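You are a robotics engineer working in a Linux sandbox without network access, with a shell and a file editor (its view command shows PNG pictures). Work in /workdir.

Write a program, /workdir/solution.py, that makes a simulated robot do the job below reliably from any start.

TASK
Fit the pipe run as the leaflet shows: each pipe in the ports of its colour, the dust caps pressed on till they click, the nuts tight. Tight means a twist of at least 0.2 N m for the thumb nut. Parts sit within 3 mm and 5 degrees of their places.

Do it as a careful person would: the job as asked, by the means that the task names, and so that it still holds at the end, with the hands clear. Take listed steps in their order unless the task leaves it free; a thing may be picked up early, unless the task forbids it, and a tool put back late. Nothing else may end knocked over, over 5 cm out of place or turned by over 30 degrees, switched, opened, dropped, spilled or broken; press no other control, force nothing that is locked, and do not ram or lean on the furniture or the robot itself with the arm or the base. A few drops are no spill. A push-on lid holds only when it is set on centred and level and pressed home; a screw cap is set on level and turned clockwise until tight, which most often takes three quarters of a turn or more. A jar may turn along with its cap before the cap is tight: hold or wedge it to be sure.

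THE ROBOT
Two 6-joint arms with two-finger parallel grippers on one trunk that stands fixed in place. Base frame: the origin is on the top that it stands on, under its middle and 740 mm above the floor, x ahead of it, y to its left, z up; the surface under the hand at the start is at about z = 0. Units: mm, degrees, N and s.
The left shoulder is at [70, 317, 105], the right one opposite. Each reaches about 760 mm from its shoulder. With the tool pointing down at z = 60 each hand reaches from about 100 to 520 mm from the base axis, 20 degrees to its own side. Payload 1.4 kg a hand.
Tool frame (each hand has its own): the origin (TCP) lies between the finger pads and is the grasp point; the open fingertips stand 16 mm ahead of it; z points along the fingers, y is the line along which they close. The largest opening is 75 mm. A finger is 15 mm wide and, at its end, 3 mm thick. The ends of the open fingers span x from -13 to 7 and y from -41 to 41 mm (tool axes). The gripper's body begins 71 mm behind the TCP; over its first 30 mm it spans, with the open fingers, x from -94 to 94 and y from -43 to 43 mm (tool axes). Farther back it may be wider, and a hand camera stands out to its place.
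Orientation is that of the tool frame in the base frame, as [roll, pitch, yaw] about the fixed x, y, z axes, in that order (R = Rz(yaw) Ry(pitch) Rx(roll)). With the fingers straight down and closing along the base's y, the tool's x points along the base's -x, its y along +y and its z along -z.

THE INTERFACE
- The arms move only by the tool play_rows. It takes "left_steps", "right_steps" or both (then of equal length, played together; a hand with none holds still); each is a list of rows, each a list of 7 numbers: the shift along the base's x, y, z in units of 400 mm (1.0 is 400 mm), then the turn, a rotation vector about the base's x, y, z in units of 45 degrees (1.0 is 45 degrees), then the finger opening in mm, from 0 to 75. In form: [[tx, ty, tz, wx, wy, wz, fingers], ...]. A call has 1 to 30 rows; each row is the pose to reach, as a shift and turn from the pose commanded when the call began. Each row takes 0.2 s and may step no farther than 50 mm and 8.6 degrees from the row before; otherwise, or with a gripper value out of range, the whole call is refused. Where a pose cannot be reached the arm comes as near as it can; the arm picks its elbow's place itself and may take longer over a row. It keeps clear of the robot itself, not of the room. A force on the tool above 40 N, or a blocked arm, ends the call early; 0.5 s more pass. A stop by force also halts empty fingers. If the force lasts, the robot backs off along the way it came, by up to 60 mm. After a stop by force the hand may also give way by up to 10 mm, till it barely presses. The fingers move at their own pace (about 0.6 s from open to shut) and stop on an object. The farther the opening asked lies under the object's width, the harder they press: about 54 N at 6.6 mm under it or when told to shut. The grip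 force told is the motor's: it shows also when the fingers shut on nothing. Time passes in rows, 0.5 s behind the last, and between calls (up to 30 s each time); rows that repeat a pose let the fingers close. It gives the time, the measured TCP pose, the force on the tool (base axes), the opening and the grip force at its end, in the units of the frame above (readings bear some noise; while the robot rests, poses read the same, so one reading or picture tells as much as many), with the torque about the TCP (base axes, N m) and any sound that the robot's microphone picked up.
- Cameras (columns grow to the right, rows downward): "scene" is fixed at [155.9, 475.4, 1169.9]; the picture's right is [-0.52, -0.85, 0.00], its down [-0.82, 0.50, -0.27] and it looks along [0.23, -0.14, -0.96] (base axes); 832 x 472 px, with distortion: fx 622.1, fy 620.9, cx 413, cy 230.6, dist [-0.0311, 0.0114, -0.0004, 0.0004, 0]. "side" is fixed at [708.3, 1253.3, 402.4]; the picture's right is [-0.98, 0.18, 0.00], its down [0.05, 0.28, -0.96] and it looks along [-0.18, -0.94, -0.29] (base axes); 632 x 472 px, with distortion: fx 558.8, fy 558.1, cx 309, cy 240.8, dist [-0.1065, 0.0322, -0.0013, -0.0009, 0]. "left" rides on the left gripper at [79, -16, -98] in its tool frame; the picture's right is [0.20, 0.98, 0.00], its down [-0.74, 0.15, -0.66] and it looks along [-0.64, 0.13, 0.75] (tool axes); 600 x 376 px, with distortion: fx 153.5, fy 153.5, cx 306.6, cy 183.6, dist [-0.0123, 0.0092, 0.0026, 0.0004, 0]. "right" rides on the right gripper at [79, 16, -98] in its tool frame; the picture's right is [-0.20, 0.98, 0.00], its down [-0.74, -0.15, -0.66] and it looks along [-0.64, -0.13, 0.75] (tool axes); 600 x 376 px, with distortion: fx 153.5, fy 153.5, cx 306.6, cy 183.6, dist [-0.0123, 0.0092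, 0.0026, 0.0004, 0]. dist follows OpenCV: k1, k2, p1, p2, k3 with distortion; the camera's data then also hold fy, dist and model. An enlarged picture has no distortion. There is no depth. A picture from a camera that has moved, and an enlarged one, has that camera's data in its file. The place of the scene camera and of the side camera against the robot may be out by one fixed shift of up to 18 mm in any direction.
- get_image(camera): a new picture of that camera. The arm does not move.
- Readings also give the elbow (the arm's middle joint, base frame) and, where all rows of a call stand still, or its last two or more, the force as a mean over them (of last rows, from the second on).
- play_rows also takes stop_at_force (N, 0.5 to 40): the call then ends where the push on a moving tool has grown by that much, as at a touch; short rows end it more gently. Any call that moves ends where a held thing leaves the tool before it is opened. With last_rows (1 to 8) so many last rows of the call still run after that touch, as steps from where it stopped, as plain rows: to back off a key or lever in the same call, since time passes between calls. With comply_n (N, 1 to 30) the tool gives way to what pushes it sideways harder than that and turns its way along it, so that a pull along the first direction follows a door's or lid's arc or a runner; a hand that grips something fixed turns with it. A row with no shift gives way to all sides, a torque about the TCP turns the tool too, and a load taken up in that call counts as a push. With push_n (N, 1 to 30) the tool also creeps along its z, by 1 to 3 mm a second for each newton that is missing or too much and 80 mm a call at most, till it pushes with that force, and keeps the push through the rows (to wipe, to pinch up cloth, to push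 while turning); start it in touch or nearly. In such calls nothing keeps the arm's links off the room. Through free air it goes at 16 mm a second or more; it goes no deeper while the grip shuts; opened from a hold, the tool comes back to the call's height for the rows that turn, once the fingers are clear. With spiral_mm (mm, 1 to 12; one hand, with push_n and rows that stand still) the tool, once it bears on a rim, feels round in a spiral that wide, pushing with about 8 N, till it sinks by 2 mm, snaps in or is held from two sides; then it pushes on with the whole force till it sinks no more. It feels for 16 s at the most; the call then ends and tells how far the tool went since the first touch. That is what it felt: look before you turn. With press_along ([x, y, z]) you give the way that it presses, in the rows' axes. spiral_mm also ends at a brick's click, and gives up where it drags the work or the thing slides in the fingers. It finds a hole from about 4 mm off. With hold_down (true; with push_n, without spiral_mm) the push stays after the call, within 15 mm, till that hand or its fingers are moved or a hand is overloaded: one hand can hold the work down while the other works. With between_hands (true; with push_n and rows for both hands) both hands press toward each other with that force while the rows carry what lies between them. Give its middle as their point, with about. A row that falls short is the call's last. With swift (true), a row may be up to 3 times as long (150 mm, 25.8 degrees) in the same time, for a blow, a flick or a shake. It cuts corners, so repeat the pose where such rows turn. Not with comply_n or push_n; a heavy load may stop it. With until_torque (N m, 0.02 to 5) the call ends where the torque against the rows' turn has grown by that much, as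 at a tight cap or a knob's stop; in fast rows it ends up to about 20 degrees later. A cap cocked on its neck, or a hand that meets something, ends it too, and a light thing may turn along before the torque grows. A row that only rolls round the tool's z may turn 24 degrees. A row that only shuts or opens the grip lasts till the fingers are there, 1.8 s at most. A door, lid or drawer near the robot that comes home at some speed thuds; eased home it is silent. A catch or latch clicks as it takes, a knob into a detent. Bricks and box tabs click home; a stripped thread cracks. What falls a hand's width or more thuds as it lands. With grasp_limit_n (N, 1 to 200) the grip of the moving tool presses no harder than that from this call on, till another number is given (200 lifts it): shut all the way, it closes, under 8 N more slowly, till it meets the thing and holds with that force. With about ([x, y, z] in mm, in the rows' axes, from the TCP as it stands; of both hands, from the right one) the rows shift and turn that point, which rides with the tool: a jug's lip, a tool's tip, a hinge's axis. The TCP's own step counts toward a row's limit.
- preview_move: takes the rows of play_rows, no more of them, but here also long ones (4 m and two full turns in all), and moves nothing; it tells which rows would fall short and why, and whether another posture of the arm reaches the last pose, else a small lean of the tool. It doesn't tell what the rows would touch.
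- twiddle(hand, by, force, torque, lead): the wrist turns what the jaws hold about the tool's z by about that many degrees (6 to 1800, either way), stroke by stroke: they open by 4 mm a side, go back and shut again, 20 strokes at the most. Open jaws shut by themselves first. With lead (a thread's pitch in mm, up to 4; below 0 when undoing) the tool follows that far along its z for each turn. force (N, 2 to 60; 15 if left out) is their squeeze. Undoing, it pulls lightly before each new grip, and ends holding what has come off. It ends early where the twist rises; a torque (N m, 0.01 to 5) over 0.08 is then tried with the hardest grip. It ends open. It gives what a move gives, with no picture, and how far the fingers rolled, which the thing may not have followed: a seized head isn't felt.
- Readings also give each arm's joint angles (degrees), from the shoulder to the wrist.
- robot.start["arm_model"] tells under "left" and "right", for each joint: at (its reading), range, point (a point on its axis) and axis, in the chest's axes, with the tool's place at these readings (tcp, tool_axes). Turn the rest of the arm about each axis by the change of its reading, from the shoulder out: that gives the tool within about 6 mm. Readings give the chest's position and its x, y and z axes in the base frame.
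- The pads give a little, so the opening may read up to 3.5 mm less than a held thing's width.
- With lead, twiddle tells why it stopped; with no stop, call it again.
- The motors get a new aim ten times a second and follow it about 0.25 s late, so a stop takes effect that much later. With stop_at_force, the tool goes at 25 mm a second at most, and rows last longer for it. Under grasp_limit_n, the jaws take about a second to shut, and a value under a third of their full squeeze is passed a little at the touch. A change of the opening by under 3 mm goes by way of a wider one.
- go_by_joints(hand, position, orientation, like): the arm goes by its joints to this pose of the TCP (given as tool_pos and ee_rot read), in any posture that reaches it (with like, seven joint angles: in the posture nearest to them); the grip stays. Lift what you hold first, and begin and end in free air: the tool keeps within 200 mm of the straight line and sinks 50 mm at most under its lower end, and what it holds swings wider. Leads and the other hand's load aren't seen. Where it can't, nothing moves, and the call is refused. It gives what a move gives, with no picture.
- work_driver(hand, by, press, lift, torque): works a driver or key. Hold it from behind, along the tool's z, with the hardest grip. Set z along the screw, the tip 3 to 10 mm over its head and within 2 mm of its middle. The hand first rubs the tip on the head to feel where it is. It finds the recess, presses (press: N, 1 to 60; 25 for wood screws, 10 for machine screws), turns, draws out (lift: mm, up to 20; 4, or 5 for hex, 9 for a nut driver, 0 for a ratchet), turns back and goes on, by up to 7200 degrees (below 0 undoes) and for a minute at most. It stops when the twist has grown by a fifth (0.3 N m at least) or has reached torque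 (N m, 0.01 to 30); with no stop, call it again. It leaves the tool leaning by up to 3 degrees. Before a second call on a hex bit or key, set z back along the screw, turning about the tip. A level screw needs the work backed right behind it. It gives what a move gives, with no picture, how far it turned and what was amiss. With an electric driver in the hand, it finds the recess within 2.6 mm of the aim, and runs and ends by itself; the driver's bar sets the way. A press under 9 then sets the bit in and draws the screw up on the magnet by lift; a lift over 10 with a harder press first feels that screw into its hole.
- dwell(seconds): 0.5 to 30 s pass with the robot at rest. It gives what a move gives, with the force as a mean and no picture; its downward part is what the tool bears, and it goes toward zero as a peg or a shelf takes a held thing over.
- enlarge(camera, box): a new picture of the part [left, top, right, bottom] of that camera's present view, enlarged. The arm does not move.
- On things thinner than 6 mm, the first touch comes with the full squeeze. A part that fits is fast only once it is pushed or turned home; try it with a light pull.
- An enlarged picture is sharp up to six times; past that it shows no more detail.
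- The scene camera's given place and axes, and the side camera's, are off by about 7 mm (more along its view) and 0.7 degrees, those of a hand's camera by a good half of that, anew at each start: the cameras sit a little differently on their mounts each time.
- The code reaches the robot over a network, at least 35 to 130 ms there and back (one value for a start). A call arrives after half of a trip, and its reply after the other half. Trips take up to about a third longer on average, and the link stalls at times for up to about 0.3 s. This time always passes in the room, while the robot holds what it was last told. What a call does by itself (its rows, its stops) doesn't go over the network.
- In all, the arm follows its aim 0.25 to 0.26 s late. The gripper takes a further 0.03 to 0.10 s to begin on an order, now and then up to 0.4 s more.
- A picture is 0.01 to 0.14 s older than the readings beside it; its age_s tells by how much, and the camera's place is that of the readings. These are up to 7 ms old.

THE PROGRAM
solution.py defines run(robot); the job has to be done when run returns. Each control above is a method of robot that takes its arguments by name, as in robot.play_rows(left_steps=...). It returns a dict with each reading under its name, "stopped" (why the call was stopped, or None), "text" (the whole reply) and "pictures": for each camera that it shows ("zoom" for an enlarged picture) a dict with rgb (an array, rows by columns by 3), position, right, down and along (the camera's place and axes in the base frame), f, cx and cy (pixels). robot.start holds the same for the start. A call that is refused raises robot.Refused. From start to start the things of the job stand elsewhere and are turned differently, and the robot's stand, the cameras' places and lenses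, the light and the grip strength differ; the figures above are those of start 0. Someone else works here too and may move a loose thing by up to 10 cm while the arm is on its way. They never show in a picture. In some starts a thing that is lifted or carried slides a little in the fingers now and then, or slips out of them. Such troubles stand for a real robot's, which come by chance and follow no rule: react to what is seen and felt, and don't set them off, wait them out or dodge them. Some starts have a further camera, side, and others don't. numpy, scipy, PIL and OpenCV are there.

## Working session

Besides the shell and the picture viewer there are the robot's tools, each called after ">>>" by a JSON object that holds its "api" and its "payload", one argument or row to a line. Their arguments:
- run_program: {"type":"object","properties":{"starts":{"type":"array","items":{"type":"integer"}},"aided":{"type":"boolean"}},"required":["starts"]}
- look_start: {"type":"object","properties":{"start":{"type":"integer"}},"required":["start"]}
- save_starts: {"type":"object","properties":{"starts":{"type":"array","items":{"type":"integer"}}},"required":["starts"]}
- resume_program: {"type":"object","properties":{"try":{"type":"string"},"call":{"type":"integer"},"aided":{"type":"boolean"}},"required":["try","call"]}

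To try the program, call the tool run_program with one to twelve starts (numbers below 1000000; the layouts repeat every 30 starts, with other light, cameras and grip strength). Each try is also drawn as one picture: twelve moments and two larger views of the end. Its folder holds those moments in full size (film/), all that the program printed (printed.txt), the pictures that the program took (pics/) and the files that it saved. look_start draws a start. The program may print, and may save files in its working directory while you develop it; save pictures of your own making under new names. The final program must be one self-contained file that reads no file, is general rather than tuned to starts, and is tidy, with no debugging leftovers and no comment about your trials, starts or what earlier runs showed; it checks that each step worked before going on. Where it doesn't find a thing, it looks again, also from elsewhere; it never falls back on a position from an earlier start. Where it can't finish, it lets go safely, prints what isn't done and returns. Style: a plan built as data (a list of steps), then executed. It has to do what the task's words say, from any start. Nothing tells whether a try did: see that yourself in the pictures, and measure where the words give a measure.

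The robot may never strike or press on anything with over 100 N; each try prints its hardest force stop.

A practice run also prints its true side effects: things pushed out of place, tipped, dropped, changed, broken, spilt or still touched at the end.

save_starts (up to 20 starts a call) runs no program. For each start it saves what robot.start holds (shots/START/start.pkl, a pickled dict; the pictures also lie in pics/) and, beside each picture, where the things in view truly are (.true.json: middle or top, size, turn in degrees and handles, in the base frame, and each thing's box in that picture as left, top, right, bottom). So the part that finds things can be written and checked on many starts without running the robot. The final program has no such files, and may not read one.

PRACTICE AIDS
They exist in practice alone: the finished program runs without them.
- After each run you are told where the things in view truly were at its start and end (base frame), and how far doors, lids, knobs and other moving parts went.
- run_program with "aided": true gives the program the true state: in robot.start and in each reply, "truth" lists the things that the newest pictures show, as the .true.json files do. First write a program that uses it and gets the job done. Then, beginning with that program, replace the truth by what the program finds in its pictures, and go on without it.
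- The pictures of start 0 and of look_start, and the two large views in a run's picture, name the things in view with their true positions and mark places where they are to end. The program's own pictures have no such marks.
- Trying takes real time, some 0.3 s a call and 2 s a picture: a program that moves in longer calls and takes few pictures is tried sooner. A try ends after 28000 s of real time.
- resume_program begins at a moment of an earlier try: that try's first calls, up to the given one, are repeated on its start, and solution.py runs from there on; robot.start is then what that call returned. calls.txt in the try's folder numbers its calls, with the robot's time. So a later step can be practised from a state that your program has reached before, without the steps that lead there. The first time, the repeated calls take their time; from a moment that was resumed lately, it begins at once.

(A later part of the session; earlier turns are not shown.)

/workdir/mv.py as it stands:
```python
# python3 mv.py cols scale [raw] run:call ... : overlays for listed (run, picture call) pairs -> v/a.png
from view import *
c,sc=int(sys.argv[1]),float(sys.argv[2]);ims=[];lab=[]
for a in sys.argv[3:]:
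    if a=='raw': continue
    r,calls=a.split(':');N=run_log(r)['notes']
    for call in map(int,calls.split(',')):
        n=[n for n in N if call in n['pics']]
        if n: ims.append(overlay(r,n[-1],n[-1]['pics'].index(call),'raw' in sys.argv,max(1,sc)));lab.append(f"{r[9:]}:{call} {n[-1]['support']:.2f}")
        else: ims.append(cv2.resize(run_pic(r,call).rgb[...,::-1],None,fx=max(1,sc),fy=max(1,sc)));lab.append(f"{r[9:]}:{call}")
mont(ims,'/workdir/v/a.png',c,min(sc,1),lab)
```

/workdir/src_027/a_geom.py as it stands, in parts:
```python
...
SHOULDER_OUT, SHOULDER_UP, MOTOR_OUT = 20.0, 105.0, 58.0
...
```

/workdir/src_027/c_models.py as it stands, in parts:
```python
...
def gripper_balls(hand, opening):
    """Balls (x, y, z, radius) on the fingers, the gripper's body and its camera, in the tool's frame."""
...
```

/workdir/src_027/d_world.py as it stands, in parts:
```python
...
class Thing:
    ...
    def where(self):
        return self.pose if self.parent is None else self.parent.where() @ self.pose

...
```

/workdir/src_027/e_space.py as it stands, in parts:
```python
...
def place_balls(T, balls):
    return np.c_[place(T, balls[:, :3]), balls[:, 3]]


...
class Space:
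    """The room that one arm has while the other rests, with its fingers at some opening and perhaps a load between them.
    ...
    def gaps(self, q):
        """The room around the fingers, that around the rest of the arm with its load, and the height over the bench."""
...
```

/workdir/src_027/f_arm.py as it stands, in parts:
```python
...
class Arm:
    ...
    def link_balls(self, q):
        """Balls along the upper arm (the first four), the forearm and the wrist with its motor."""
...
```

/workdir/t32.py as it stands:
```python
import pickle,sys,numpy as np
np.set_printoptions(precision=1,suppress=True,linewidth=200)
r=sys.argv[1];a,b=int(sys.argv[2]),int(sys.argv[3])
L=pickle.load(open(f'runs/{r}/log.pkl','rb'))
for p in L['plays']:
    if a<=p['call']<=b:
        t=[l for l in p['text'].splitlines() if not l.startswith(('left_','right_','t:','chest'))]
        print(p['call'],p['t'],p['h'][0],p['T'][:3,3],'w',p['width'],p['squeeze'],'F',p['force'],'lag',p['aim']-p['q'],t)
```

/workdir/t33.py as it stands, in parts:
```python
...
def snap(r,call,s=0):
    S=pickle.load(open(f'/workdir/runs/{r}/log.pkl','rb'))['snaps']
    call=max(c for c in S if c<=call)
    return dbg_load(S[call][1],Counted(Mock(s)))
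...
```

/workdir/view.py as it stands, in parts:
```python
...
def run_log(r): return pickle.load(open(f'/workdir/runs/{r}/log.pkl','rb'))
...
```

View /workdir/v/a.png

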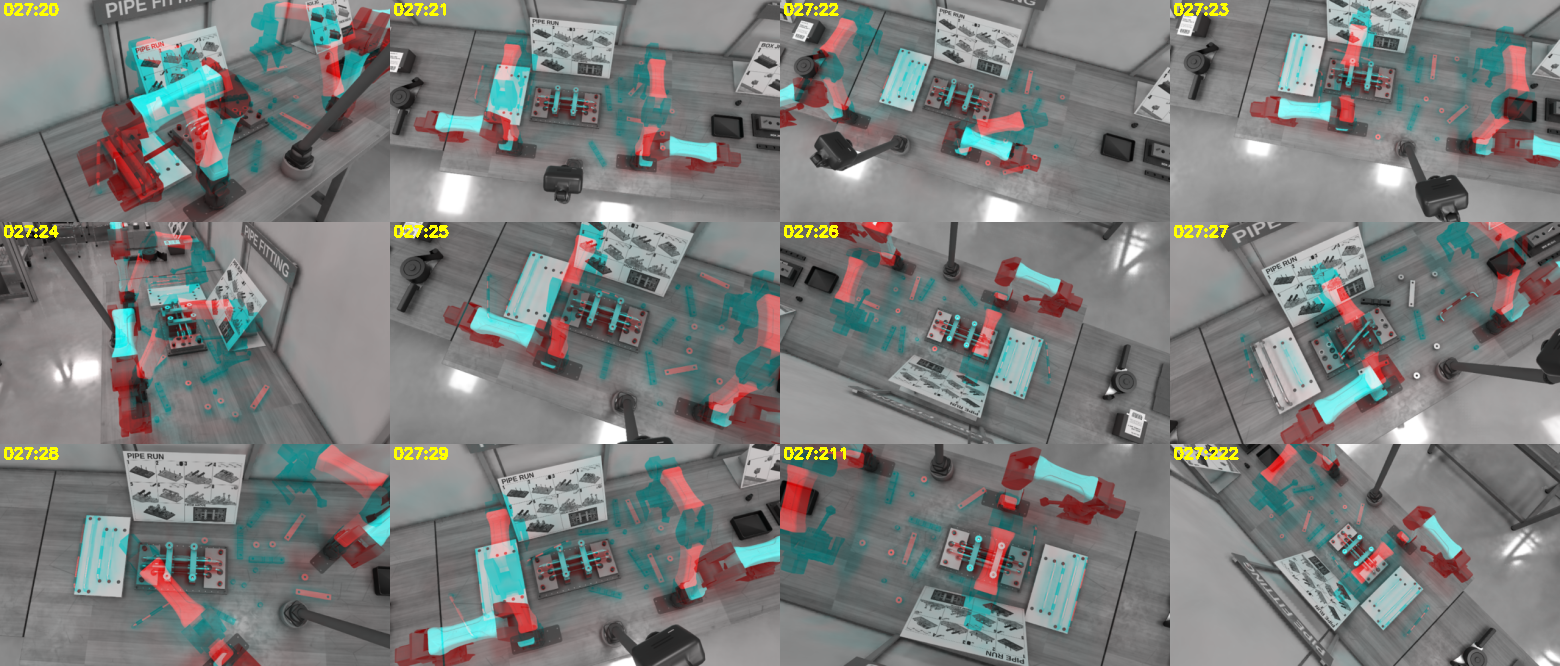

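View /workdir/runs/027_start27/film.png

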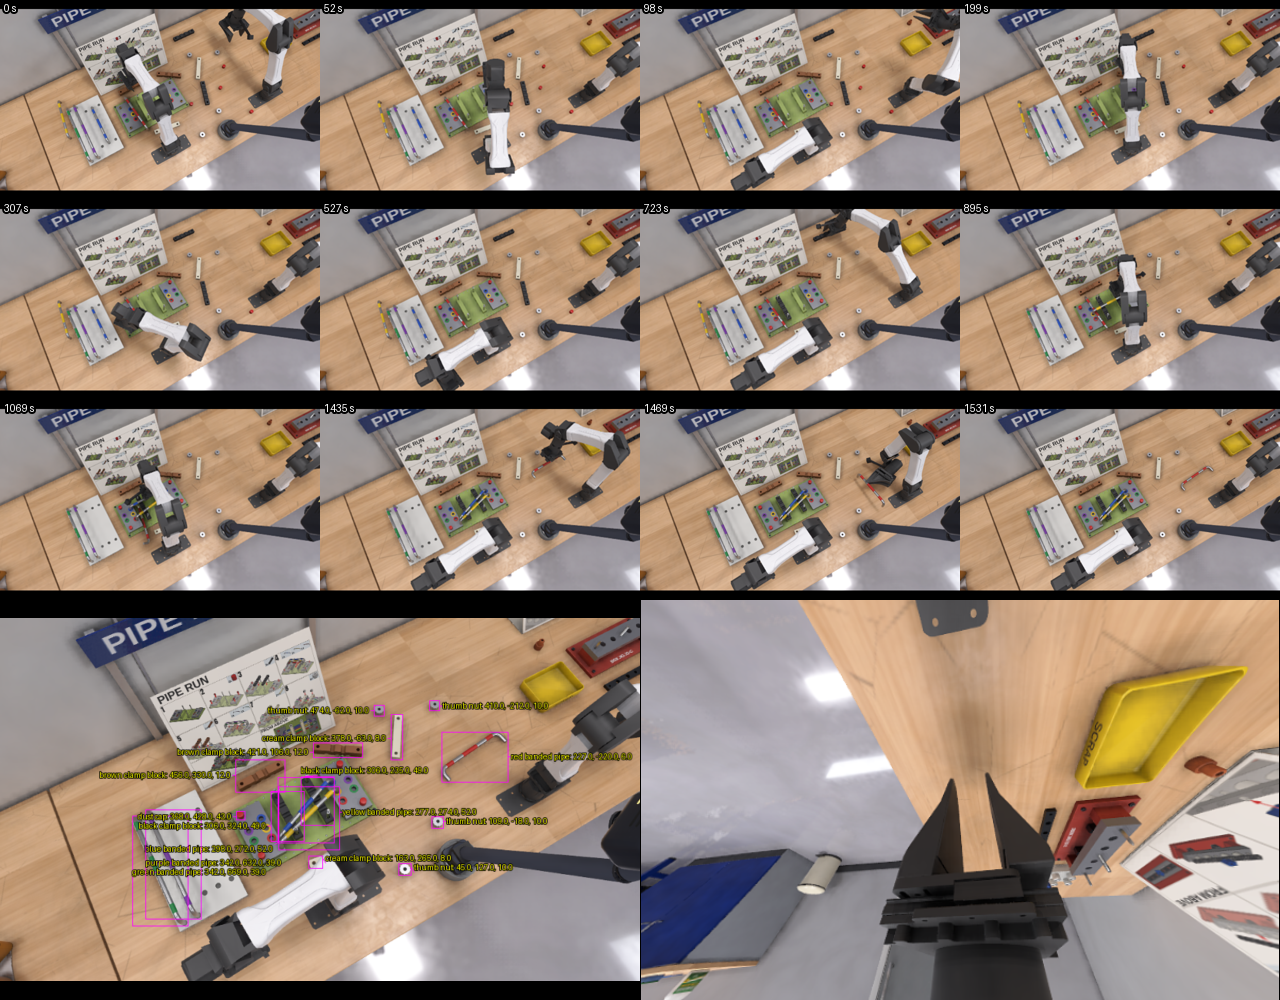

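```bash
cd /workdir; sed -n '406,520p;534,570p' runs/027_start27/log.txt | grep -v "shows" | cut -c1-150 | awk 'NR<45 || NR>88'; sed -n 642,656p runs/027_start27/log.txt | cut -c1-170; python3 t32.py 027_start27 903 916 | cut -c1-200
```

```text
[534 811s] plan yellow pipe 0 direct left 11.84 first None
[534 811s] carry yellow pipe left 0 [  7.95 -15.97  -1.12] [-83.93  -0.94   6.66] from [475. 703.  29.] to [312. 270.  58.] tilt 0.12
[539 822s] correct l yellow pipe pic [539] ok sup 0.65 n 81 moved [-4.   3.4  5.8  0.3 -0.2  0.3] at [479. 699.  35.]
[541 823s] correct l yellow pipe pic [541] ok sup 0.63 n 120 moved [ 0.6 -2.4 -0.5 -0.8  0.2  0.3] at [478. 701.  34.]
[543 824s] correct l yellow pipe pic [543] ok sup 0.59 n 124 moved [ 0.8  0.4  0.5  0.3 -0.2  0.1] at [477. 701.  34.]
[545 828s] grasp miss [-0.93 -0.64 -3.36] push -2.14
[546 829s] grasp miss [ 1.29  1.35 -2.26] push -7.48
[547 830s] grasp miss [ 0.4  -0.1  -2.76] push -7.32
[548 831s] grasp miss [ 0.21 -0.27 -0.06] push -7.04
[549 833s] closed 11.10 59.00 off [ 0.18  0.   -0.09 -0.12  0.28 -0.  ]
[551 835s] hold across 2.20 sup 0.56 [-3.04 -0.5   3.61  0.11  0.05 -0.13] SLID
[551 835s] correct l yellow pipe pic [551] ok sup 0.58 n 86 moved [-1.  -0.1  0.3 -0.1  0.2  0. ] at [470. 699.  62.]
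[551 835s] off plan [ 2.88  0.16 -5.26 -0.11  0.49  0.15] room [9.46 2.91] gap [ 7.23 12.6  41.53]
[557 848s] hold across 10.20 sup 0.63 [-0.7   0.33 -3.45 -0.25  3.43  0.32] SLID
[557 848s] correct l yellow pipe pic [557] ok sup 0.63 n 78 moved [-0.1 -0.  -0.  -0.2  0.1 -0. ] at [311. 272.  89.]
[557 848s] off plan [ 3.25  0.36 -6.86  0.38  4.02  0.2 ] room [7.37 0.98] gap [ 6.58 12.93 40.06]
[558 848s] correct l base plate pic [558] ok sup 0.62 n 672 moved [-2.7  0.7  0.2  0.3  0.2 -0. ] at [312. 273.   0.]
[560 850s] hold across 0.65 sup 0.66 [-0.17  0.15 -0.1  -0.31  0.24  0.13] 
[560 850s] correct l yellow pipe pic [560] ok sup 0.65 n 89 moved [-0.4  0.1 -0.  -0.3  0.2  0.1] at [311. 270.  81.]
[561 850s] correct l base plate pic [561] ok sup 0.63 n 704 moved [-0.4  0.2  0.5  0.1  0.2  0. ] at [312. 271.   1.]
[562 852s] step 18.00 miss [-1.96 -4.02 17.58 -1.96 -3.67 16.99] lag [-0.28  0.78  0.4  -0.47  0.93  0.3 ] F [-1.4  0.1 -0.3] push -0.12
[563 853s] step 17.28 miss [-1.19 -2.3  17.24 -1.19 -2.08 17.4 ] lag [-0.27  0.94  0.38  1.04  0.96 -0.55] F [-0.9  0.4  0.5] push 0.79
[564 854s] step 17.32 miss [-0.06  0.34 15.98 -0.07  0.57 17.37] lag [-0.27  0.74  0.38  0.99  1.   -0.62] F [0.  0.7 0.9] push -0.36
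[565 855s] step 17.00 miss [-0.8  -1.23 15.47 -0.8  -1.38 16.23] lag [-0.27 -0.95  0.33 -0.18  1.05 -0.58] F [ 3.3 -1.9  0. ] push -9.94
[566 856s] step 17.00 miss [-0.73 -1.15 15.47 -0.73 -1.31 16.27] lag [-0.27 -1.11  0.31  0.9   1.08  0.51] F [ 4.7 -2.   0.1] push -10.84
[567 858s] step 17.00 miss [-0.67 -1.   15.94 -0.68 -1.16 16.68] lag [-0.27 -1.19  0.3   1.17  0.44  0.55] F [ 3.9 -1.  -1. ] push -11.32
[568 859s] step 14.31 miss [ 0.31  1.55 13.67  0.3   1.45 15.84] lag [-0.24  0.52  0.3   0.84  0.44  0.33] F [-0.8  1.1 -0.5] push -1.66
[569 860s] step 12.75 miss [-0.3   0.07 12.64 -0.31 -0.03 14.51] lag [-0.24  0.66  0.3  -0.62  0.44  0.33] F [-1.1  0.8  1.7] push -0.82
[570 861s] step 11.57 miss [-0.46 -0.31 12.51 -0.47 -0.41 14.26] lag [-0.24  1.07  0.28 -0.65  0.44  0.33] F [ 0.7 -0.4  3.9] push 1.50
[571 863s] step 11.38 miss [-0.42 -0.24 12.17 -0.43 -0.33 14.02] lag [-0.24  1.43  0.28 -0.69  0.44  0.33] F [-0.5  1.2  3.9] push 3.56
[572 864s] step 11.10 miss [-0.41 -0.22 11.84 -0.42 -0.31 13.86] lag [-0.24  1.72  0.36 -0.82  0.44  0.33] F [-4.1  2.3  5.8] push 5.18
[573 864s] hold across 2.09 sup 0.69 [-0.06  0.25 -0.73 -0.05  0.67  0.17] SLID
[573 864s] correct l yellow pipe pic [573] ok sup 0.69 n 73 moved [-0.   0.1 -0.1 -0.   0.1  0. ] at [313. 270.  70.]
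[573 864s] ON RIM 0.00 0.00 [-0.99 -0.37 12.38 -1.    0.41 11.71]
[576 866s] hold across 0.66 sup 0.70 [ 0.24 -0.21  0.18 -0.14 -0.08 -0.12] 
[576 866s] correct l yellow pipe pic [576] ok sup 0.70 n 79 moved [ 0.1 -0.1  0.1 -0.1 -0.  -0.1] at [312. 270.  79.]
[577 866s] correct l base plate pic [577] ok sup 0.62 n 665 moved [-0.7  0.6 -0.4  0.2  0.   0.1] at [312. 271.  -0.]
[578 868s] step 18.00 miss [-1.73 -1.99 17.87 -1.73 -2.35 17.75] lag [-0.28  0.6  -0.55 -0.17  1.35  0.66] F [-4.2  2.4 -0.8] push -1.15
[579 869s] step 17.81 miss [-0.77 -2.63 17.75 -0.77 -2.75 18.65] lag [-0.28  0.79 -0.55  1.06  1.22  0.63] F [-2.6  1.8 -0.6] push -0.04
[580 871s] step 18.00 miss [ 0.19  0.04 17.18  0.18  0.22 19.03] lag [-0.28  0.74 -0.55  1.   -0.61  0.3 ] F [-3.1  2.7 -1.5] push -0.38
[581 872s] step 16.10 miss [-1.21 -2.37 14.95 -1.22 -2.35 16.02] lag [-0.28  0.74 -0.56 -0.04 -0.59 -0.49] F [-3.   0.7 -1.2] push -0.38
[582 873s] step 13.48 miss [-1.08 -2.   13.48 -1.09 -2.06 14.98] lag [-0.27  1.   -0.56  0.93 -0.44 -0.35] F [-1.3  1.   0. ] push 1.06
[583 874s] step 12.23 miss [-1.09 -2.02 13.16 -1.09 -2.07 14.76] lag [-0.27  1.45 -0.53  1.22 -0.44 -0.35] F [-3.5  3.   1.2] push 3.61
[584 876s] step 11.96 miss [-0.94 -1.69 12.8  -0.96 -1.75 15.32] lag [-0.27  1.38  0.05  0.9  -0.44 -0.35] F [-3.6  3.2  2.1] push 3.19
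[625 918s] step 15.37 miss [ 0.42 -0.56 14.28  0.41 -0.81 16.43] lag [-0.19  0.57 -0.13 -0.44  0.73  0.36] F [-1.9  2.2 -0.7] push -1.39
[626 919s] step 13.35 miss [ 0.96  0.62 12.66  0.94  0.38 15.38] lag [-0.19  0.85  0.37  0.62  0.86  0.54] F [ 0.6 -0.1  1.6] push 0.21
[627 920s] step 12.02 miss [ 1.12  0.72 10.68  1.1   0.47 13.97] lag [-0.19  0.82  0.37 -0.71  0.95  0.6 ] F [-0.3  0.6  1.9] push 0.03
[628 921s] step 10.33 miss [ 1.23  0.24  9.03  1.21 -0.1  12.34] lag [-0.19  1.17  0.22 -0.44  0.96  0.66] F [0.3 0.1 1.8] push 2.02
[629 922s] step 8.68 miss [1.35 0.12 5.6  1.32 0.39 9.27] lag [-0.19  1.22  0.14 -0.17  0.44  0.53] F [ 0.3 -0.4  1.8] push 2.30
[630 924s] step 5.44 miss [1.52 0.41 2.22 1.47 0.66 6.72] lag [-0.19  0.86  0.56 -0.63  0.44 -0.6 ] F [-0.8  0.2  1.2] push 0.21
[631 924s] hold across 1.20 sup 0.66 [ 0.17  0.3  -0.39 -0.01  0.32  0.26] 
[631 924s] correct l yellow pipe pic [631] ok sup 0.64 n 69 moved [-0.   0.1 -0.1  0.   0.1  0.1] at [312. 272.  62.]
[632 926s] press 3 [ 1.87  0.58 -0.57  1.82  1.16  4.32] F [ 2.3 -0.2  3.4] push -0.64 ['heard: snap']
[633 927s] press 6 [ 1.84  0.65 -0.89  1.78  1.37  4.03] F [ 0.6 -0.3  7.2] push 4.60 ['heard: snap']
[634 928s] press 10 [ 1.95  0.88 -1.67  1.89  1.6   3.26] F [ 0.5 -0.2 10.6] push 8.92 ['heard: snap']
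[638 933s] correct l base plate pic [638] ok sup 0.63 n 730 moved [-0.4  0.4 -0.   0.1  0.1  0.1] at [312. 271.   0.]
[639 933s] correct l yellow pipe pic [639] ok sup 0.48 n 128 moved [ 0.  -0.4 -0.4 -0.3  0.2  0.1] at [312. 271.  58.]
[639 933s] SEATED yellow pipe [ 0.05 -0.73]
[639 933s] SNAP 7 blue pipe
[639 933s] plan blue pipe 0 direct left 3.03 first (red pipe left 15.98)
[639 933s] carry red pipe left 1 [-5.  0.  0.] [-36.75   1.06  12.15] from [314. 360.  40.] to [115. 633.  39.] tilt 0.00
[643 945s] correct l red pipe pic [643] ok sup 0.65 n 112 moved [-0.1 -0.4 -0.6 -0.  -0.6 -0.3] at [314. 360.  40.]
[645 947s] correct l red pipe pic [645] ok sup 0.63 n 139 moved [-0.1  0.1  0.4 -0.  -0.1  0.1] at [314. 360.  40.]
[646 948s] grasp miss [-2.02  0.02  0.4 ] push 0.12
[647 950s] closed 10.80 59.00 off [-1.94 -0.    0.41  0.17 -0.41  0.  ]
[649 952s] hold across 1.17 sup 0.66 [ 0.16 -0.21 -0.06  0.04 -0.38 -0.39] 
[649 952s] correct l red pipe pic [649] ok sup 0.66 n 99 moved [ 0.1 -0.2  0.   0.1 -0.3 -0.4] at [313. 358.  66.]
[651 956s] STOPPED stopped in row 8 (left hand): the held thing left the tool; the commanded pose is now the measured one [4.3 3.  2.1] 0.00 []
[694 1034s] carry blue pipe left 0 [0. 0. 0.] [-21.   0.   7.] from [353. 549.  33.] to [342. 271.  58.] tilt 0.09
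[698 1048s] correct l blue pipe pic [698] ok sup 0.74 n 135 moved [-2.2  0.6  5.7 -0.1  0.7  0.4] at [351. 549.  39.]
[700 1050s] correct l blue pipe pic [700] ok sup 0.69 n 145 moved [-0.3 -0.5  0.6  0.4  0.2 -0. ] at [351. 549.  39.]
[701 1051s] grasp miss [-0.3  -0.17  0.65] push -0.05
[702 1053s] closed 10.60 59.10 off [-0.3   0.    0.65 -0.15  0.05  0.  ]
[704 1055s] hold across 1.34 sup 0.72 [-0.91 -0.1   0.89  0.    0.28 -0.41] 
[704 1055s] correct l blue pipe pic [704] ok sup 0.71 n 107 moved [-0.6 -0.1  0.4  0.1 -0.1 -0.5] at [349. 548.  64.]
[704 1055s] off plan [ 0.25  0.14  0.29 -0.25 -0.01  0.44] room [23.97 16.46] gap [ 5.66  5.16 48.78]
[709 1063s] hold across 1.75 sup 0.63 [-1.03 -0.27  1.22 -0.1   1.14  0.12] SLID
[709 1063s] correct l blue pipe pic [709] ok sup 0.61 n 108 moved [-0.1 -0.1  0.2 -0.1  0.  -0. ] at [340. 272.  91.]
[709 1063s] off plan [ 1.36 -0.22 -1.45 -0.07  1.14  0.35] room [24.57 17.05] gap [ 6.8   4.95 46.96]
[710 1063s] correct l base plate pic [710] ok sup 0.56 n 433 moved [-1.2 -0.1  0.7 -0.1  0.1  0.1] at [311. 272.   1.]
[712 1065s] hold across 0.33 sup 0.60 [-0.14  0.07  0.17  0.11  0.08  0.09] 
[712 1065s] correct l blue pipe pic [712] ok sup 0.60 n 99 moved [0.  0.  0.  0.1 0.1 0.1] at [341. 272.  79.]
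[713 1065s] correct l base plate pic [713] ok sup 0.58 n 417 moved [ 0.6  0.2 -0.4  0.  -0.  -0. ] at [312. 270.  -0.]
[714 1067s] step 18.00 miss [-0.44  0.31 17.69 -0.44  0.1  17.83] lag [ 0.28  0.8   0.38 -0.49 -0.84  0.52] F [-0.7  1.3  1.7] push 0.26
[715 1068s] step 17.76 miss [ 1.02  0.06 16.72  1.01 -0.14 18.3 ] lag [ 0.28  0.37  0.38 -0.42 -0.55  0.58] F [ 0.3 -0.4  1.1] push -2.04
[716 1069s] step 17.51 miss [ 0.79  0.06 16.81  0.79 -0.08 18.24] lag [ 0.27  0.37  0.38 -0.42  0.68  0.64] F [-0.3 -1.   0. ] push -2.04
[717 1070s] step 17.52 miss [ 0.68 -0.28 16.43  0.68 -0.38 17.81] lag [ 0.26  0.33  0.33 -0.42  0.91  0.68] F [-0.8 -0.4  0.9] push -2.27
[718 1072s] step 17.12 miss [-0.01 -0.16 16.86 -0.01 -0.08 17.53] lag [ 0.26  0.31  0.36 -0.57  0.92  0.32] F [-1.2  0.8  0.3] push -2.39
[719 1073s] step 15.20 miss [ 0.33  2.12 15.9   0.33  2.18 16.8 ] lag [ 0.26  0.87  0.27 -0.1   0.35  0.32] F [0.6 0.  2.7] push 0.63
[720 1074s] step 14.35 miss [ 0.17  1.17 13.15  0.17  1.27 13.7 ] lag [0.26 0.71 0.22 0.86 0.35 0.32] F [-0.1 -0.1 -0.7] push -0.23
[721 1075s] step 11.43 miss [-0.11 -0.69 11.94 -0.11 -0.54 12.16] lag [0.26 0.83 0.22 0.7  0.35 0.31] F [ 0.  -0.9  1.1] push 0.42
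[722 1077s] step 10.05 miss [-0.28  0.26  9.45 -0.28  0.19  9.55] lag [ 0.21  0.74  0.19 -0.43  0.35 -0.4 ] F [-0.5 -1.5  1.3] push -0.10
[723 1078s] step 7.50 miss [-0.37 -0.07  7.79 -0.37 -0.14  7.71] lag [ 0.2   0.78  0.19 -0.47 -0.52 -0.36] F [-1.   0.   2.1] push 0.11
[724 1078s] hold across 0.79 sup 0.61 [-0.35  0.17  0.46 -0.06  0.43  0.19] 
[724 1078s] correct l blue pipe pic [724] ok sup 0.61 n 95 moved [-0.   0.1  0.1 -0.   0.1  0.1] at [343. 271.  66.]
[725 1079s] lower [-0.71  0.14  2.62 -0.71  0.54  2.76] push -10.26
[726 1081s] press 3 [-0.27 -0.38  1.99 -0.27 -0.05  2.6 ] F [-0.7  0.4  4.7] push 2.06 ['heard: snap']
[727 1082s] press 6 [ 0.1  -0.37  1.77  0.1  -0.03  2.76] F [-0.5  2.9  7.1] push 5.05 ['heard: snap']
[728 1084s] press 10 [ 1.98 -0.22  0.65  1.96 -0.03  3.49] F [ 0.6  1.3 12.7] push 9.01 ['heard: snap']
[732 1088s] correct l base plate pic [732] ok sup 0.59 n 444 moved [ 0.4  0.4 -0.3  0.  -0.1  0.1] at [312. 271.  -0.]
[733 1088s] correct l blue pipe pic [733] ok sup 0.72 n 131 moved [ 0.1 -0.3  0.5 -0.   0.6 -0. ] at [341. 271.  59.]
[733 1088s] SEATED blue pipe [ 1.69 -0.62]
[733 1088s] SNAP 8 red pipe
[733 1088s] plan red pipe 0 direct left inf first (red pipe left 83.54)
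[733 1088s] carry red pipe left 1 [-145.   -0.   -0.] [-73.5    7.    -9.99] from [248. 351.  18.] to [ 75. 594.   9.] tilt 133.00
[895 1406s] carry red pipe right 1 [-84.66  -9.71   8.9 ] [-38.62  13.26   1.16] from [ 311. -201.    6.] to [ 148. -126.   39.] tilt 0.00
[899 1423s] correct r red pipe pic [899] ok sup 0.71 n 131 moved [ 1.   0.5  0.3 -0.   0.1  0.2] at [ 311. -200.    7.]
[901 1425s] correct r red pipe pic [901] ok sup 0.73 n 172 moved [-0.3  0.5  0.3 -0.  -0.1 -0. ] at [ 311. -201.    7.]
[902 1426s] grasp miss [-0.47 -0.99  1.53] push 0.48
[903 1428s] grasp miss [-0.23 -0.85  0.01] push 0.40
[904 1429s] closed 10.80 58.70 off [-0.82 -0.    0.16  0.3   0.    0.  ]
[906 1431s] hold across 0.79 sup 0.69 [ 0.13  0.18 -0.27 -0.01  0.15  0.23] 
[906 1431s] correct r red pipe pic [906] ok sup 0.70 n 123 moved [ 0.1  0.1 -0.3 -0.   0.1  0.2] at [ 310. -201.   32.]
[909 1446s] STOPPED stopped in row 19 (right hand): the arm was blocked (forearm on something outside); the commanded pose is now the measured one [ 2.5 -2.1 -2.1] 10.80 
[910 1447s] TROUBLE Trouble the right arm was stopped: stopped in row 19 (right hand): the arm was blocked (forearm on something outside); the commanded pose is now the m
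[912 1447s] hold across 0.29 sup 0.64 [-0.1   0.48  0.26 -0.05 -0.01 -0.29] 
[912 1447s] correct r red pipe pic [912] ok sup 0.63 n 107 moved [-0.  -0.   0.1 -0.1  0.  -0.2] at [ 162. -129.   75.]
[913 1447s] hold across 0.48 sup 0.66 [-0.18  0.05  0.16 -0.04 -0.07 -0.21] 
[913 1447s] correct r red pipe pic [913] ok sup 0.65 n 106 moved [-0.  -0.   0.1 -0.  -0.  -0.1] at [ 162. -129.   75.]
[915 1451s] STOPPED stopped in row 4 (right hand): the arm was blocked (forearm on something outside); the commanded pose is now the measured one [-1.   1.4 -0.1] 10.80 [
903 1427.7 r [ 313.7 -240.5   19.3] w 21.1 0.1 F [-1.1 -0.6  3.2] lag [ 0.3  0.8  0.4 -1.1  0.8  0.6] ["right joints allow a turn about the tool's z of: [210.0, -40.0]"]
904 1429.1 r [ 314.4 -240.3   19.1] w 10.8 58.7 F [-0.8 -1.1  2.8] lag [ 0.3  0.8  0.4 -0.8  0.8  0.6] ["right joints allow a turn about the tool's z of: [210.0, -40.0]"]
905 1431.1 r [ 313.3 -240.5   44.7] w 10.8 59.2 F [-1.  -0.1 -3.7] lag [ 0.3 -1.2 -1.4  1.   0.6  0.5] ["right joints allow a turn about the tool's z of: [210.0, -40.0]"]
907 1434.9 r [ 313.7 -240.2   68.4] w 10.8 59.2 F [-1.  -0.5 -3.5] lag [ 0.3 -0.9 -1.5  1.3  0.6  0.5] ["right joints allow a turn about the tool's z of: [210.0, -40.0]"]
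908 1441.8 r [ 275.  -177.4  210.9] w 10.8 59.3 F [ 3.1 -3.4  0.1] lag [ 0.4 -0.8  0.4  0.2  2.  -1.5] ["right joints allow a turn about the tool's z of: [50.0, -190.0]"]
909 1446.1 r [ 202.9 -135.3   79.5] w 10.8 59.5 F [ 2.5 -2.1 -2.1] lag [ 2.6  5.   0.2 -0.1 -1.4  0.7] ["right joints allow a turn about the tool's z of: [10.0, -200.0]", 'the right forearm leant on s
914 1449.3 r [ 205.4 -135.7   90.8] w 10.8 59.4 F [-1.  -0.1 -3.3] lag [ 0.  -0.5 -0.3  1.8  0.   0.5] ["right joints allow a turn about the tool's z of: [0.0, -160.0]", 'stops so far: 1']
915 1450.6 r [ 206.6 -137.6   79.1] w 10.8 59.0 F [-1.   1.4 -0.1] lag [-1.2  2.   3.2 -6.9  3.8 -3.4] ["right joints allow a turn about the tool's z of: [10.0, -210.0]", 'the right forearm leant on s
```

```bash
cd /workdir; sed -n 1,345p src/i_skills.py | grep -v "#dbg"
```

```text
# ---------------------------------------------------------------- handling the parts

PADS = np.array([(0.0, -6.0, 9.0), (0.0, 6.0, 9.0)])
JOINT_COARSENESS = np.array([30, 0.3, 4, 0.3, 0.3, 0.1])
SEARCH = np.array([(0, 0), (0, 0), (0, 1.5), (0, -1.5), (1.5, 0), (-1.5, 0), (0, 3), (0, -3), (2.2, 1.5), (-2.2, -1.5)])
THREAD_LENGTH, THREAD_PITCH = 7.0, 1.25
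# Twists in N m. What the wrist tells includes about 0.1 of its own friction, so TIGHT is about twice what the nut needs.
STIFF, TIGHT, TIGHTENING = 0.25, 0.5, (0.45, 0.7, 0.7, 0.8, 0.8, 0.9, 0.9, 1.0, 1.0, 1.0)


class Lost(Trouble):
    """A thing is not where it was believed to be."""


def close_in(arm, errors, weight):
    """One small move that lessens errors(q), rows of x, y and z in mm, made with the joints that are best at it."""
    now = errors(arm.q)
    rates = np.stack([(errors(arm.q + 0.1 * joint) - now) / 0.1 for joint in np.eye(6)], -1)
    A, b = (rates * np.array(weight)[:, None]).reshape(-1, 6), -(now * weight).ravel()
    arm.trim(np.linalg.solve(A.T @ A + np.diag(JOINT_COARSENESS ** 2), A.T @ b))


def squared(kind, held):
    """A thing's pose in the tool once the pads have turned its sides flat against them. A pipe stays as it is."""
    if kind.stand:
        return held
    normal = held[:3, np.abs(held[1, :3]).argmax()]
    flat = np.cross(normal, (0.0, 1.0, 0.0))
    swing = turn(np.degrees(np.arcsin(np.linalg.norm(flat))) * unit(flat) * np.sign(normal[1]))
    return pose(PADS.mean(0), swing) @ pose(-PADS.mean(0)) @ held


class Handling:
    """One carry as it is done: the arm takes the thing, and sets it down or guides it onto its seat."""

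    def __init__(self, lookout, carry):
        self.lookout, self.scene, self.fixture = lookout, lookout.scene, lookout.fixture
        self.carry, self.arm, self.thing, self.kind = carry, carry.arm, carry.thing, carry.thing.kind
        self.width, self.planned = carry.grips.width, squared(self.kind, inv(carry.grip))
        self.goal, self.rise = inv(self.fixture.where()) @ carry.goal @ carry.grip @ self.planned, 0.0

    def grasp_pose(self):
        return self.thing.where() @ self.carry.turn @ self.carry.grip

    def sight(self, shift, by_colour):
        """Looks at the loose thing, which may have been moved by about this much."""
        kind, thing = self.kind, self.thing
        self.scene.loosen(thing, resting_spread(kind, thing.where(), shift, shift / 2, (1 if kind.round else 9, 1, 0.1, 0.3, 0.1, 1)))
        least, sure = (0.35, 0.7 if kind.stand else 0.52) if by_colour else (0.33 + 0.07 * (shift > 1), 0.0)
        if not self.lookout.correct(self.arm, thing, self.lookout.snap(self.arm, thing), least, sure):
            raise Lost(f"the {kind.name} is not where it was")

    def take(self):
        """Brings the hand to the loose thing, looking as it comes, and closes on it."""
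        arm = self.arm
        arm.set_grip(self.carry.grips.opening)
        self.lookout.travel(arm, arm.joints(backed(self.grasp_pose(), LOOK_FROM)))
        for _ in range(3):
            self.sight(3.0, not self.thing.examined)
            if np.linalg.norm(backed(self.grasp_pose(), LOOK_FROM)[:3, 3] - arm.where()[:3, 3]) < 8:
                break
            arm.glide(backed(self.grasp_pose(), LOOK_FROM))
        arm.glide(backed(self.grasp_pose(), LOOK_CLOSE))
        self.sight(0.4, False)
        self.grasp(self.grasp_pose(), self.carry.grip)

    def lift(self):
        self.arm.glide(raised(self.arm.where(), LIFT), stride=CREEP)

    def reach(self, tool):
        """Brings the open fingers to this pose, from behind it."""
        arm, behind = self.arm, backed(tool, LOOK_CLOSE)

        def miss():
            return (place(arm.where(), PADS) - place(tool, PADS)).mean(0)
        if np.linalg.norm(behind[:3, 3] - arm.where()[:3, 3]) > 6:
            arm.glide(behind, stride=8)
        for _ in range(3):
            if np.abs(place(inv(tool) @ arm.where(), PADS.mean(0))[:2]).max() > 2.5:
                close_in(arm, lambda q: place(arm.where(q), PADS) - place(behind, PADS), (0.7, 0.7, 0.7))
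        arm.glide(backed(tool, 0.6 * LOOK_CLOSE), backed(tool, 1.0), stride=8)
        for slack in (0.0, 0.2, 0.6, 0.9, 1.2, 1.5):
            if abs(miss()[2]) < 1.2 + slack and np.linalg.norm(miss()) < 2.2 + slack or arm.push() > 6:
                break
            close_in(arm, lambda q: place(arm.where(q), PADS) - place(tool, PADS), (0.7, 0.7, 0.7))
        if np.linalg.norm(miss()) > 4:
            raise Trouble(f"the fingers do not get to the {self.kind.name}")

    def grasp(self, tool, grip_pose):
        arm, kind = self.arm, self.kind
        self.reach(tool)
        off = nudge_of(inv(arm.where()) @ tool) * (1, 0, 1, kind.stand > 0, 1, 0)
        arm.set_grip(0)
        if not self.holding():
            raise Lost(f"the fingers missed the {kind.name}")
        self.scene.put(self.thing, nudge(off) @ squared(kind, inv(grip_pose)), arm, np.zeros((6, 6)))
        self.scene.loosen(self.thing, self.play_in_grip(1.0, 1.2) + spread_of(0, 0, 0, 0.6 * (kind.stand > 0), 0, 0))

    def holding(self):
        return abs(self.arm.width - self.width + 1) < 3.5 and self.arm.squeeze > 8

    def play_in_grip(self, shift, swing):
        """The spread of a thing that may have slid this far between the pads, and swung about the closing line."""
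        to_thing = carry_over(inv(self.thing.pose) @ pose(PADS.mean(0)))
        return to_thing @ spread_of(shift, 0.3, 0.8 * shift, 0.5, swing, 0.5) @ to_thing.T

    def check_hold(self):
        """Looks at how the thing sits in the fingers, and tells whether it has slid."""
        arm, thing, before = self.arm, self.thing, self.thing.where()
        if not self.holding():
            raise Lost(f"the {self.kind.name} slipped out")
        picture = self.lookout.snap(arm, thing, thing.kind.around(before, 8))
        fits = []
        for slack in ((3, 3), (7, 12)):
            if not fits or fits[0].support < 0.55:
                loose = self.play_in_grip(*slack) + spread_of(0, 0, 0, (slack[1] - 3) * (self.kind.stand > 0), 0, 0)
                fits.append(fit_body([self.scene.view(arm, picture, thing)], thing.solids(), before, loose))
        fit = fits[-1] if fits[-1].support > fits[0].support + 0.05 else fits[0]
        moves = place(fit.pose, self.kind.tips) - place(before, self.kind.tips)
        across = np.linalg.norm(np.cross(moves, unit(place(before, self.kind.tips) - arm.camera()[:3, 3])), axis=1).max()
        slid = fit.support > 0.3 and across > 1.5
        if slid:
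            self.scene.put(thing, inv(arm.where()) @ fit.pose, arm, self.play_in_grip(2, 2))
        self.lookout.correct(arm, thing, picture, 0.25)
        return slid

    def check_reach(self):
        """Makes sure that the thing, as it now sits in the fingers, is held well and can be brought to its goal."""
        off = nudge_of(pose(-PADS.mean(0)) @ self.thing.pose @ inv(self.planned) @ pose(PADS.mean(0)))
        space = Space(self.scene, self.arm, self.width + 4, (self.thing,), None, CAUTIONS[3])
        ends = self.arm.joints(np.array([self.tool_at(0), self.tool_at(self.rise + HOVER)]))
        loosely = off[2] > 5 or self.kind.round and abs(off[0]) > 5
        if loosely or joint_room(ends).min() < -2 or space.gaps(ends[0]).min() < -3:
            raise Trouble(f"the {self.kind.name} sits badly in the fingers")

    def misses(self, q=None):
        """How far each tip of the held thing lies from where it is to end, in the goal's level frame."""
        now = inv(self.fixture.where()) @ self.arm.where(q) @ self.thing.pose
        return (place(now, self.kind.tips) - place(self.goal, self.kind.tips)) @ self.kind.level_frame(self.goal)[:3, :3]

    def height(self):
        return self.misses()[:, 2].max()

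    def tool_at(self, height, yaw=0.0):
        return self.fixture.where() @ raised(self.goal, height) @ flat_pose(0, 0, 0, yaw) @ inv(self.thing.pose)

    def sight_fixture(self, points):
        return self.lookout.correct(self.arm, self.fixture, self.lookout.snap(self.arm, self.fixture, points), 0.3)

    def take_aim(self):
        """Looks at the held thing and at its seat."""
        if self.check_hold():
            self.check_reach()
        points = np.vstack([self.kind.around(self.fixture.where() @ self.goal, 45), self.kind.around(self.thing.where(), 5)])
        if not self.sight_fixture(points) and not self.sight_fixture(None):
            raise Trouble("the base plate does not show where it should")

    def step_to(self, height, aside=0.0):
        wanted = np.c_[aside + np.zeros((len(self.kind.tips), 2)), np.full(len(self.kind.tips), height)]
        close_in(self.arm, lambda q: self.misses(q) - wanted, (1.0, 1.0, 0.5))

    def line_up(self, aside):
        """Brings the tips just over their holes or pins, or this far beside them."""
        for _ in range(3):
            misses = self.misses()
            if np.abs(misses[:, :2]).max() > 5 or np.abs(misses[:, 2] - self.rise - 6).max() > 5.5:
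                self.arm.glide(self.tool_at(self.rise + 7), stride=CREEP)
                self.take_aim()
        for _ in range(6):
            misses = self.misses()
            if np.abs(misses[:, :2] - aside).max() < 0.4 and np.abs(misses[:, 2] - self.rise - 2.5).max() < 2:
                break
            self.step_to(np.clip(misses[:, 2].mean(), self.rise + 2, self.rise + 3), aside)

    def sink(self, height, aside, force):
        """Lowers the thing by small steps until it is down to this height or bears on something with this force."""
        for _ in range(14):
            before = self.misses()[:, 2].mean()
            self.step_to(before - 2, aside)
            if self.height() < height or self.arm.push() > force and self.misses()[:, 2].mean() > before - 1:
                break

    def is_over(self, seat):
        """Whether the held thing is on its holes or pins already. If so, it is to end turned as it is."""
        now = inv(self.fixture.where()) @ self.thing.where()
        goal = max(seat.pose @ self.kind.turns, key=lambda T: T[:3, 0] @ now[:3, 0])
        off = place(inv(goal) @ now, self.kind.tips) - self.kind.tips
        over = tilt_of(now) < 12 and np.abs(off[:, :2]).max() < 4 and off[:, 2].max() < seat.rise + 2
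        if over:
            self.goal = goal
        return over

    def enter(self, seat, attempt):
        """Brings the thing over its seat, and tries there and then beside there, until the attempt finds no tip blocked."""
        self.rise, blocked = seat.rise, np.ones(len(self.kind.tips), bool)
        if self.is_over(seat) and not attempt(0.0).any():
            return
        self.lift()
        self.withdraw(HOVER)
        self.check_hold()
        self.check_reach()
        self.lookout.travel(self.arm, self.arm.joints(self.tool_at(self.rise + HOVER)))
        self.take_aim()
        for x, y in SEARCH:
            aside = np.c_[x + 0 * blocked, y * blocked]
            self.line_up(aside)
            blocked = attempt(aside)
            if not blocked.any():
                return
            self.withdraw(7)
            self.take_aim()
        raise Trouble(f"the {self.kind.name} does not go on")

    def slip_in(self, aside):
        """Lowers the tips into their holes or over their pins, and tells which of them are blocked."""
        entered = self.rise - (6 if self.kind.round else 4)
        self.sink(entered - 3, aside, 4.5)
        if not self.kind.round:
            self.check_hold()
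        misses = self.misses()
        return (misses[:, 2] > entered) | (np.linalg.norm(misses[:, :2], axis=1) > 4.5)

    def withdraw(self, clear):
        """Lifts the held thing until its tips are this far above their holes or pins."""
        for _ in range(8):
            misses = self.misses()
            if misses[:, 2].min() > self.rise + clear - 3 or np.abs(misses[:, :2]).max() > 15:
                break
            self.arm.glide(self.tool_at(min(self.rise + clear, misses[:, 2].mean() + 20)), stride=CREEP)

    def lower(self):
        """Slides the thing down its guides to just above its seat."""
        stalls = 0
        while self.height() > 7:
            before = self.height()
            self.arm.glide(self.tool_at(max(2.0, before - 20)), stride=CREEP)
            stalls += self.height() > before - 2
            if stalls > 3:
                raise Trouble(f"the {self.kind.name} jams")

    def clicks(self):
        """What has been heard of a catch: True each time that it took, and False each time that it popped open."""
        return ["pop" not in sound for sound in self.arm.sounds if any(word in sound for word in ("snap", "click", "pop"))]

    def clicked(self):
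        return self.clicks()[-1:] == [True]

    def press(self, forces, done):
        for force in forces:
            self.arm.bear(force)
            if done():
                break

    def let_go(self, above=0.0):
        self.scene.put(self.thing, raised(self.goal, above), self.fixture, spread_of(0.4, 0.4, 0.7, 0.3, 0.3, 0.3))
        self.arm.bear(0)
        self.arm.set_grip(self.width + 2 * LET_GO)

    def gap_to_seat(self):
        """Draws back, and sees how far the thing stands above its seat."""
        arm, thing = self.arm, self.thing
        for back in (LIFT, 15.0):
            arm.draw_back(back)
            self.scene.put(thing, self.goal, self.fixture, spread_of(0.5, 0.5, 3.5, 1, 1 if self.kind.round else 2, 0.3))
            oriented = self.sight_fixture(self.kind.around(thing.where(), 45))
            if (oriented or back < LIFT) and self.lookout.correct(arm, thing, self.lookout.snap(arm, thing), 0.35):
                gaps = place(inv(self.goal) @ thing.pose, self.kind.tips)[:, 2] - self.kind.tips[:, 2]
                return gaps.max()
        raise Lost(f"the {self.kind.name} is not on its seat")

    def take_again(self, held):
        """Closes on the thing as it was held before. If the fingers do not get there, it stays where it is."""
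        try:
            self.grasp(self.thing.where() @ inv(held), inv(held))
        except Trouble as trouble:
            if isinstance(trouble, Lost):
                raise
            self.arm.set_grip(self.width + 2 * LET_GO)

    def seat_with(self, seat, press_home, is_fast=lambda attempt: True):
        """Puts the thing on its seat, and takes hold of it again for as long as it is not home."""
        for attempt in range(4):
            if self.thing.parent is self.arm:
                self.enter(seat, self.slip_in)
                self.lower()
                press_home(attempt)
                held = self.thing.pose
                self.let_go()
            if self.gap_to_seat() < 2 + 0.6 * attempt and is_fast(attempt):
                self.scene.put(self.thing, self.goal, self.fixture, spread_of(0.4, 0.4, 0.7, 0.3, 0.3, 0.3))
                return
            self.take_again(held)
        raise Trouble(f"the {self.kind.name} does not go home")

    def push_on(self, seat):
        def press_home(attempt):
            self.press((3, 6, 10) if attempt == 0 else (6, 12, 18), lambda: attempt == 0 and self.height() < 1)
        self.seat_with(seat, press_home)

    def click_on(self, seat):
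        def press_home(_):
            self.press((5, 9, 13, 18, 26), self.clicked)
            self.arm.bear(4)
        self.arm.sounds.clear()
        self.seat_with(seat, press_home, lambda attempt: self.clicked() or attempt > 1 and not self.clicks())

    def catch_thread(self, aside):
        """Rests the nut on its stud, turns it a little, and tells by a light pull whether it is still loose."""
        arm = self.arm
        self.sink(self.rise - 4, aside, 3.0)
        try:
            arm.follow([arm.joints(self.tool_at(self.height() - 3, yaw)) for yaw in np.arange(-7.5, -61, -7.5)], SLOW, 8.0)
            rest = self.height()
            arm.glide(self.tool_at(rest + 8, -60), stride=CREEP)
        except Slipped:
            return np.array([False])
        return np.array([self.height() > rest + 4.5])

    def holds_twist(self):
        """Twists the nut with the hardest grip, and tells whether it stands against that."""
        arm = self.arm
        arm.set_grip(0)
        if not self.holding():
            raise Lost("the thumb nut is not on its stud")
        for twist in TIGHTENING:
            try:
                arm.bear(0, twist)
            except Slipped:
                return True
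            if arm.twist() > TIGHT or arm.twist() < 0.25 * twist:
```

```bash
cd /workdir; cat > t79.py <<'E'
from t33 import *
from view import run_log
job=snap('027_start27',895,7);R=[a for a in job.arms if a.hand=='right'][0]
P=run_log('027_start27')['plays']
print(type(P[0]), list(P[0].keys()) if isinstance(P[0],dict) else len(P[0]))
for p in P:
    c=p['call'] if isinstance(p,dict) else p[0]
    if c in (909,915,924,953):
        q=p['q'];print(c,q.round(1),p['text'][-260:] if 'text' in p else '');print(R.link_balls(q)[-4:].round());T=R.where(q);b=place_balls(T,gripper_balls('right',11));print('hand low',(b[:,2]-b[:,3]).min().round(),T[:3,2].round(2),Space(job.scene,R,11).gaps(q))
print(MOTOR_OUT)
for r in ('027_start20','027_start21','027_start23','027_start26','027_start211','027_start222','027_start24','027_start25'):
    print(r[9:],[l.strip()[:120] for l in open(f'runs/{r}/log.txt') if 'TROUBLE' in l])
E
sed -n 31,35p src/y_dbg.py; python3 t79.py; grep -n "leant" runs/027_start27/calls.txt | head -3
```

```text
def dbg_play(arm, reply):
    DBG["plays"].append(dict(call=DBG["calls"], h=arm.hand, t=reply["t"], aim=arm.aim.copy(), q=arm.q.copy(), force=arm.force, moment=reply.get(arm.hand + "_moment"), width=arm.width,
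                             squeeze=arm.squeeze, text=reply["text"], T=arm.where()))


<class 'dict'> ['call', 'h', 't', 'aim', 'q', 'force', 'moment', 'width', 'squeeze', 'text', 'T']
909 [   0.3   23.2  145.8   83.7   69.  -105.8] mething, up to 30 N
chest position: [0.1, 0.2, 105.1]
chest axes: [[1.0, 0.0, 0.0], [0.0, 1.0, 0.0], [0.0, 0.0, 1.0]]
stops so far: 1
stopped in row 19 (right hand): the arm was blocked (forearm on something outside); the commanded pose is now the measured one
[[ 266. -304.  176.   42.]
 [ 293. -305.  119.   52.]
 [ 222. -305.   96.   42.]
 [ 240. -305.   41.   48.]]
hand low 38.0 [-0.35  0.93 -0.11] [25.   20.39 37.59]
915 [  -0.8   22.1  148.    82.1   72.3 -109.8] omething, up to 30 N
chest position: [0.1, 0.2, 105.1]
chest axes: [[1.0, 0.0, 0.0], [0.0, 1.0, 0.0], [0.0, 0.0, 1.0]]
stops so far: 2
stopped in row 4 (right hand): the arm was blocked (forearm on something outside); the commanded pose is now the measured one
[[ 258. -308.  176.   42.]
 [ 284. -309.  119.   52.]
 [ 213. -308.   96.   42.]
 [ 231. -308.   41.   48.]]
hand low 40.0 [-0.28  0.95 -0.1 ] [25.   15.38 40.25]
924 [  -0.7   22.9  147.9   83.5   75.2 -113.4] s: [[1.0, 0.0, 0.0001], [0.0, 1.0, -0.0001], [-0.0001, 0.0001, 1.0]]
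hardest press of base, trunk or arm so far: 47 N
stops so far: 3
stopped in row 10 (right hand): the arm was blocked (forearm on something outside); the commanded pose is now the measured one
[[ 259. -308.  174.   42.]
 [ 284. -308.  116.   52.]
 [ 213. -307.   96.   42.]
 [ 229. -308.   40.   48.]]
hand low 36.0 [-0.24  0.97 -0.08] [25.   15.39 35.79]
953 [  -9.3   24.   147.2   85.7   68.3 -108. ]  N
chest position: [0.1, 0.2, 105.1]
chest axes: [[1.0, 0.0, 0.0], [0.0, 1.0, 0.0], [0.0, 0.0, 1.0]]
hardest press of base, trunk or arm so far: 47 N
stops so far: 7
stopped in row 3 (right hand): the arm was blocked; the commanded pose is now the measured one
[[ 260. -338.  172.   42.]
 [ 284. -342.  114.   52.]
 [ 213. -330.   96.   42.]
 [ 226. -333.   40.   48.]]
hand low 39.0 [-0.21  0.97 -0.09] [25.   19.34 39.45]
58.0
20 ['[376 523s] TROUBLE Slipped the left arm was stopped: stopped in row 7 (left hand): the held thing left the tool; the com', '[1126 1872s] TROUBLE Lost the thumb nut is not where it was']
21 ['[1105 1755s] TROUBLE Lost the cream block is not where it was']
23 ['[468 666s] TROUBLE Trouble the fingers do not get to the yellow pipe']
26 ['[347 485s] TROUBLE Lost the black block slipped out', '[569 843s] TROUBLE again the fingers do not get to the blue pipe', '[885 1239s] TROUBLE Slipped the right arm was stopped: stopped in row 11 (right hand): the held thing left the tool; the']
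211 ['[743 940s] TROUBLE Trouble the cream block sits badly in the fingers']
222 ['[265 384s] TROUBLE Lost the black block slipped out', '[649 902s] TROUBLE Slipped the right arm was stopped: stopped in row 2 (right hand): the held thing left the tool; the c']
24 ['[1041 1750s] TROUBLE Lost the thumb nut is not where it was']
25 ['[304 433s] TROUBLE Lost the black block is not where it was']
```

```bash
cd /workdir; python3 mv.py 4 0.75 raw 027_start27:649,653,737,742,744,748,787,791,793,797,832,912; ls runs/027_start27/pics | grep scene | tr '\n' ' '
```

```text
000_scene.json 000_scene.png 1004_scene.json 1004_scene.png 1010_scene.json 1010_scene.png 1015_scene.json 1015_scene.png 293_scene.json 293_scene.png 707_scene.json 707_scene.png 804_scene.json 804_scene.png 854_scene.json 854_scene.png 971_scene.json 971_scene.png 977_scene.json 977_scene.png 986_scene.json 986_scene.png 995_scene.json 995_scene.png Traceback (most recent call last):
  File "/workdir/mv.py", line 10, in <module>
    else: ims.append(cv2.resize(run_pic(r,call).rgb[...,::-1],None,fx=max(1,sc),fy=max(1,sc)));lab.append(f"{r[9:]}:{call}")
                                ~~~~~~~^^^^^^^^
  File "/workdir/view.py", line 7, in run_pic
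    return Picture(load(F[C.index(call)-len(C)]))
                          ~~~~~~~^^^^^^
ValueError: 653 is not in list
```

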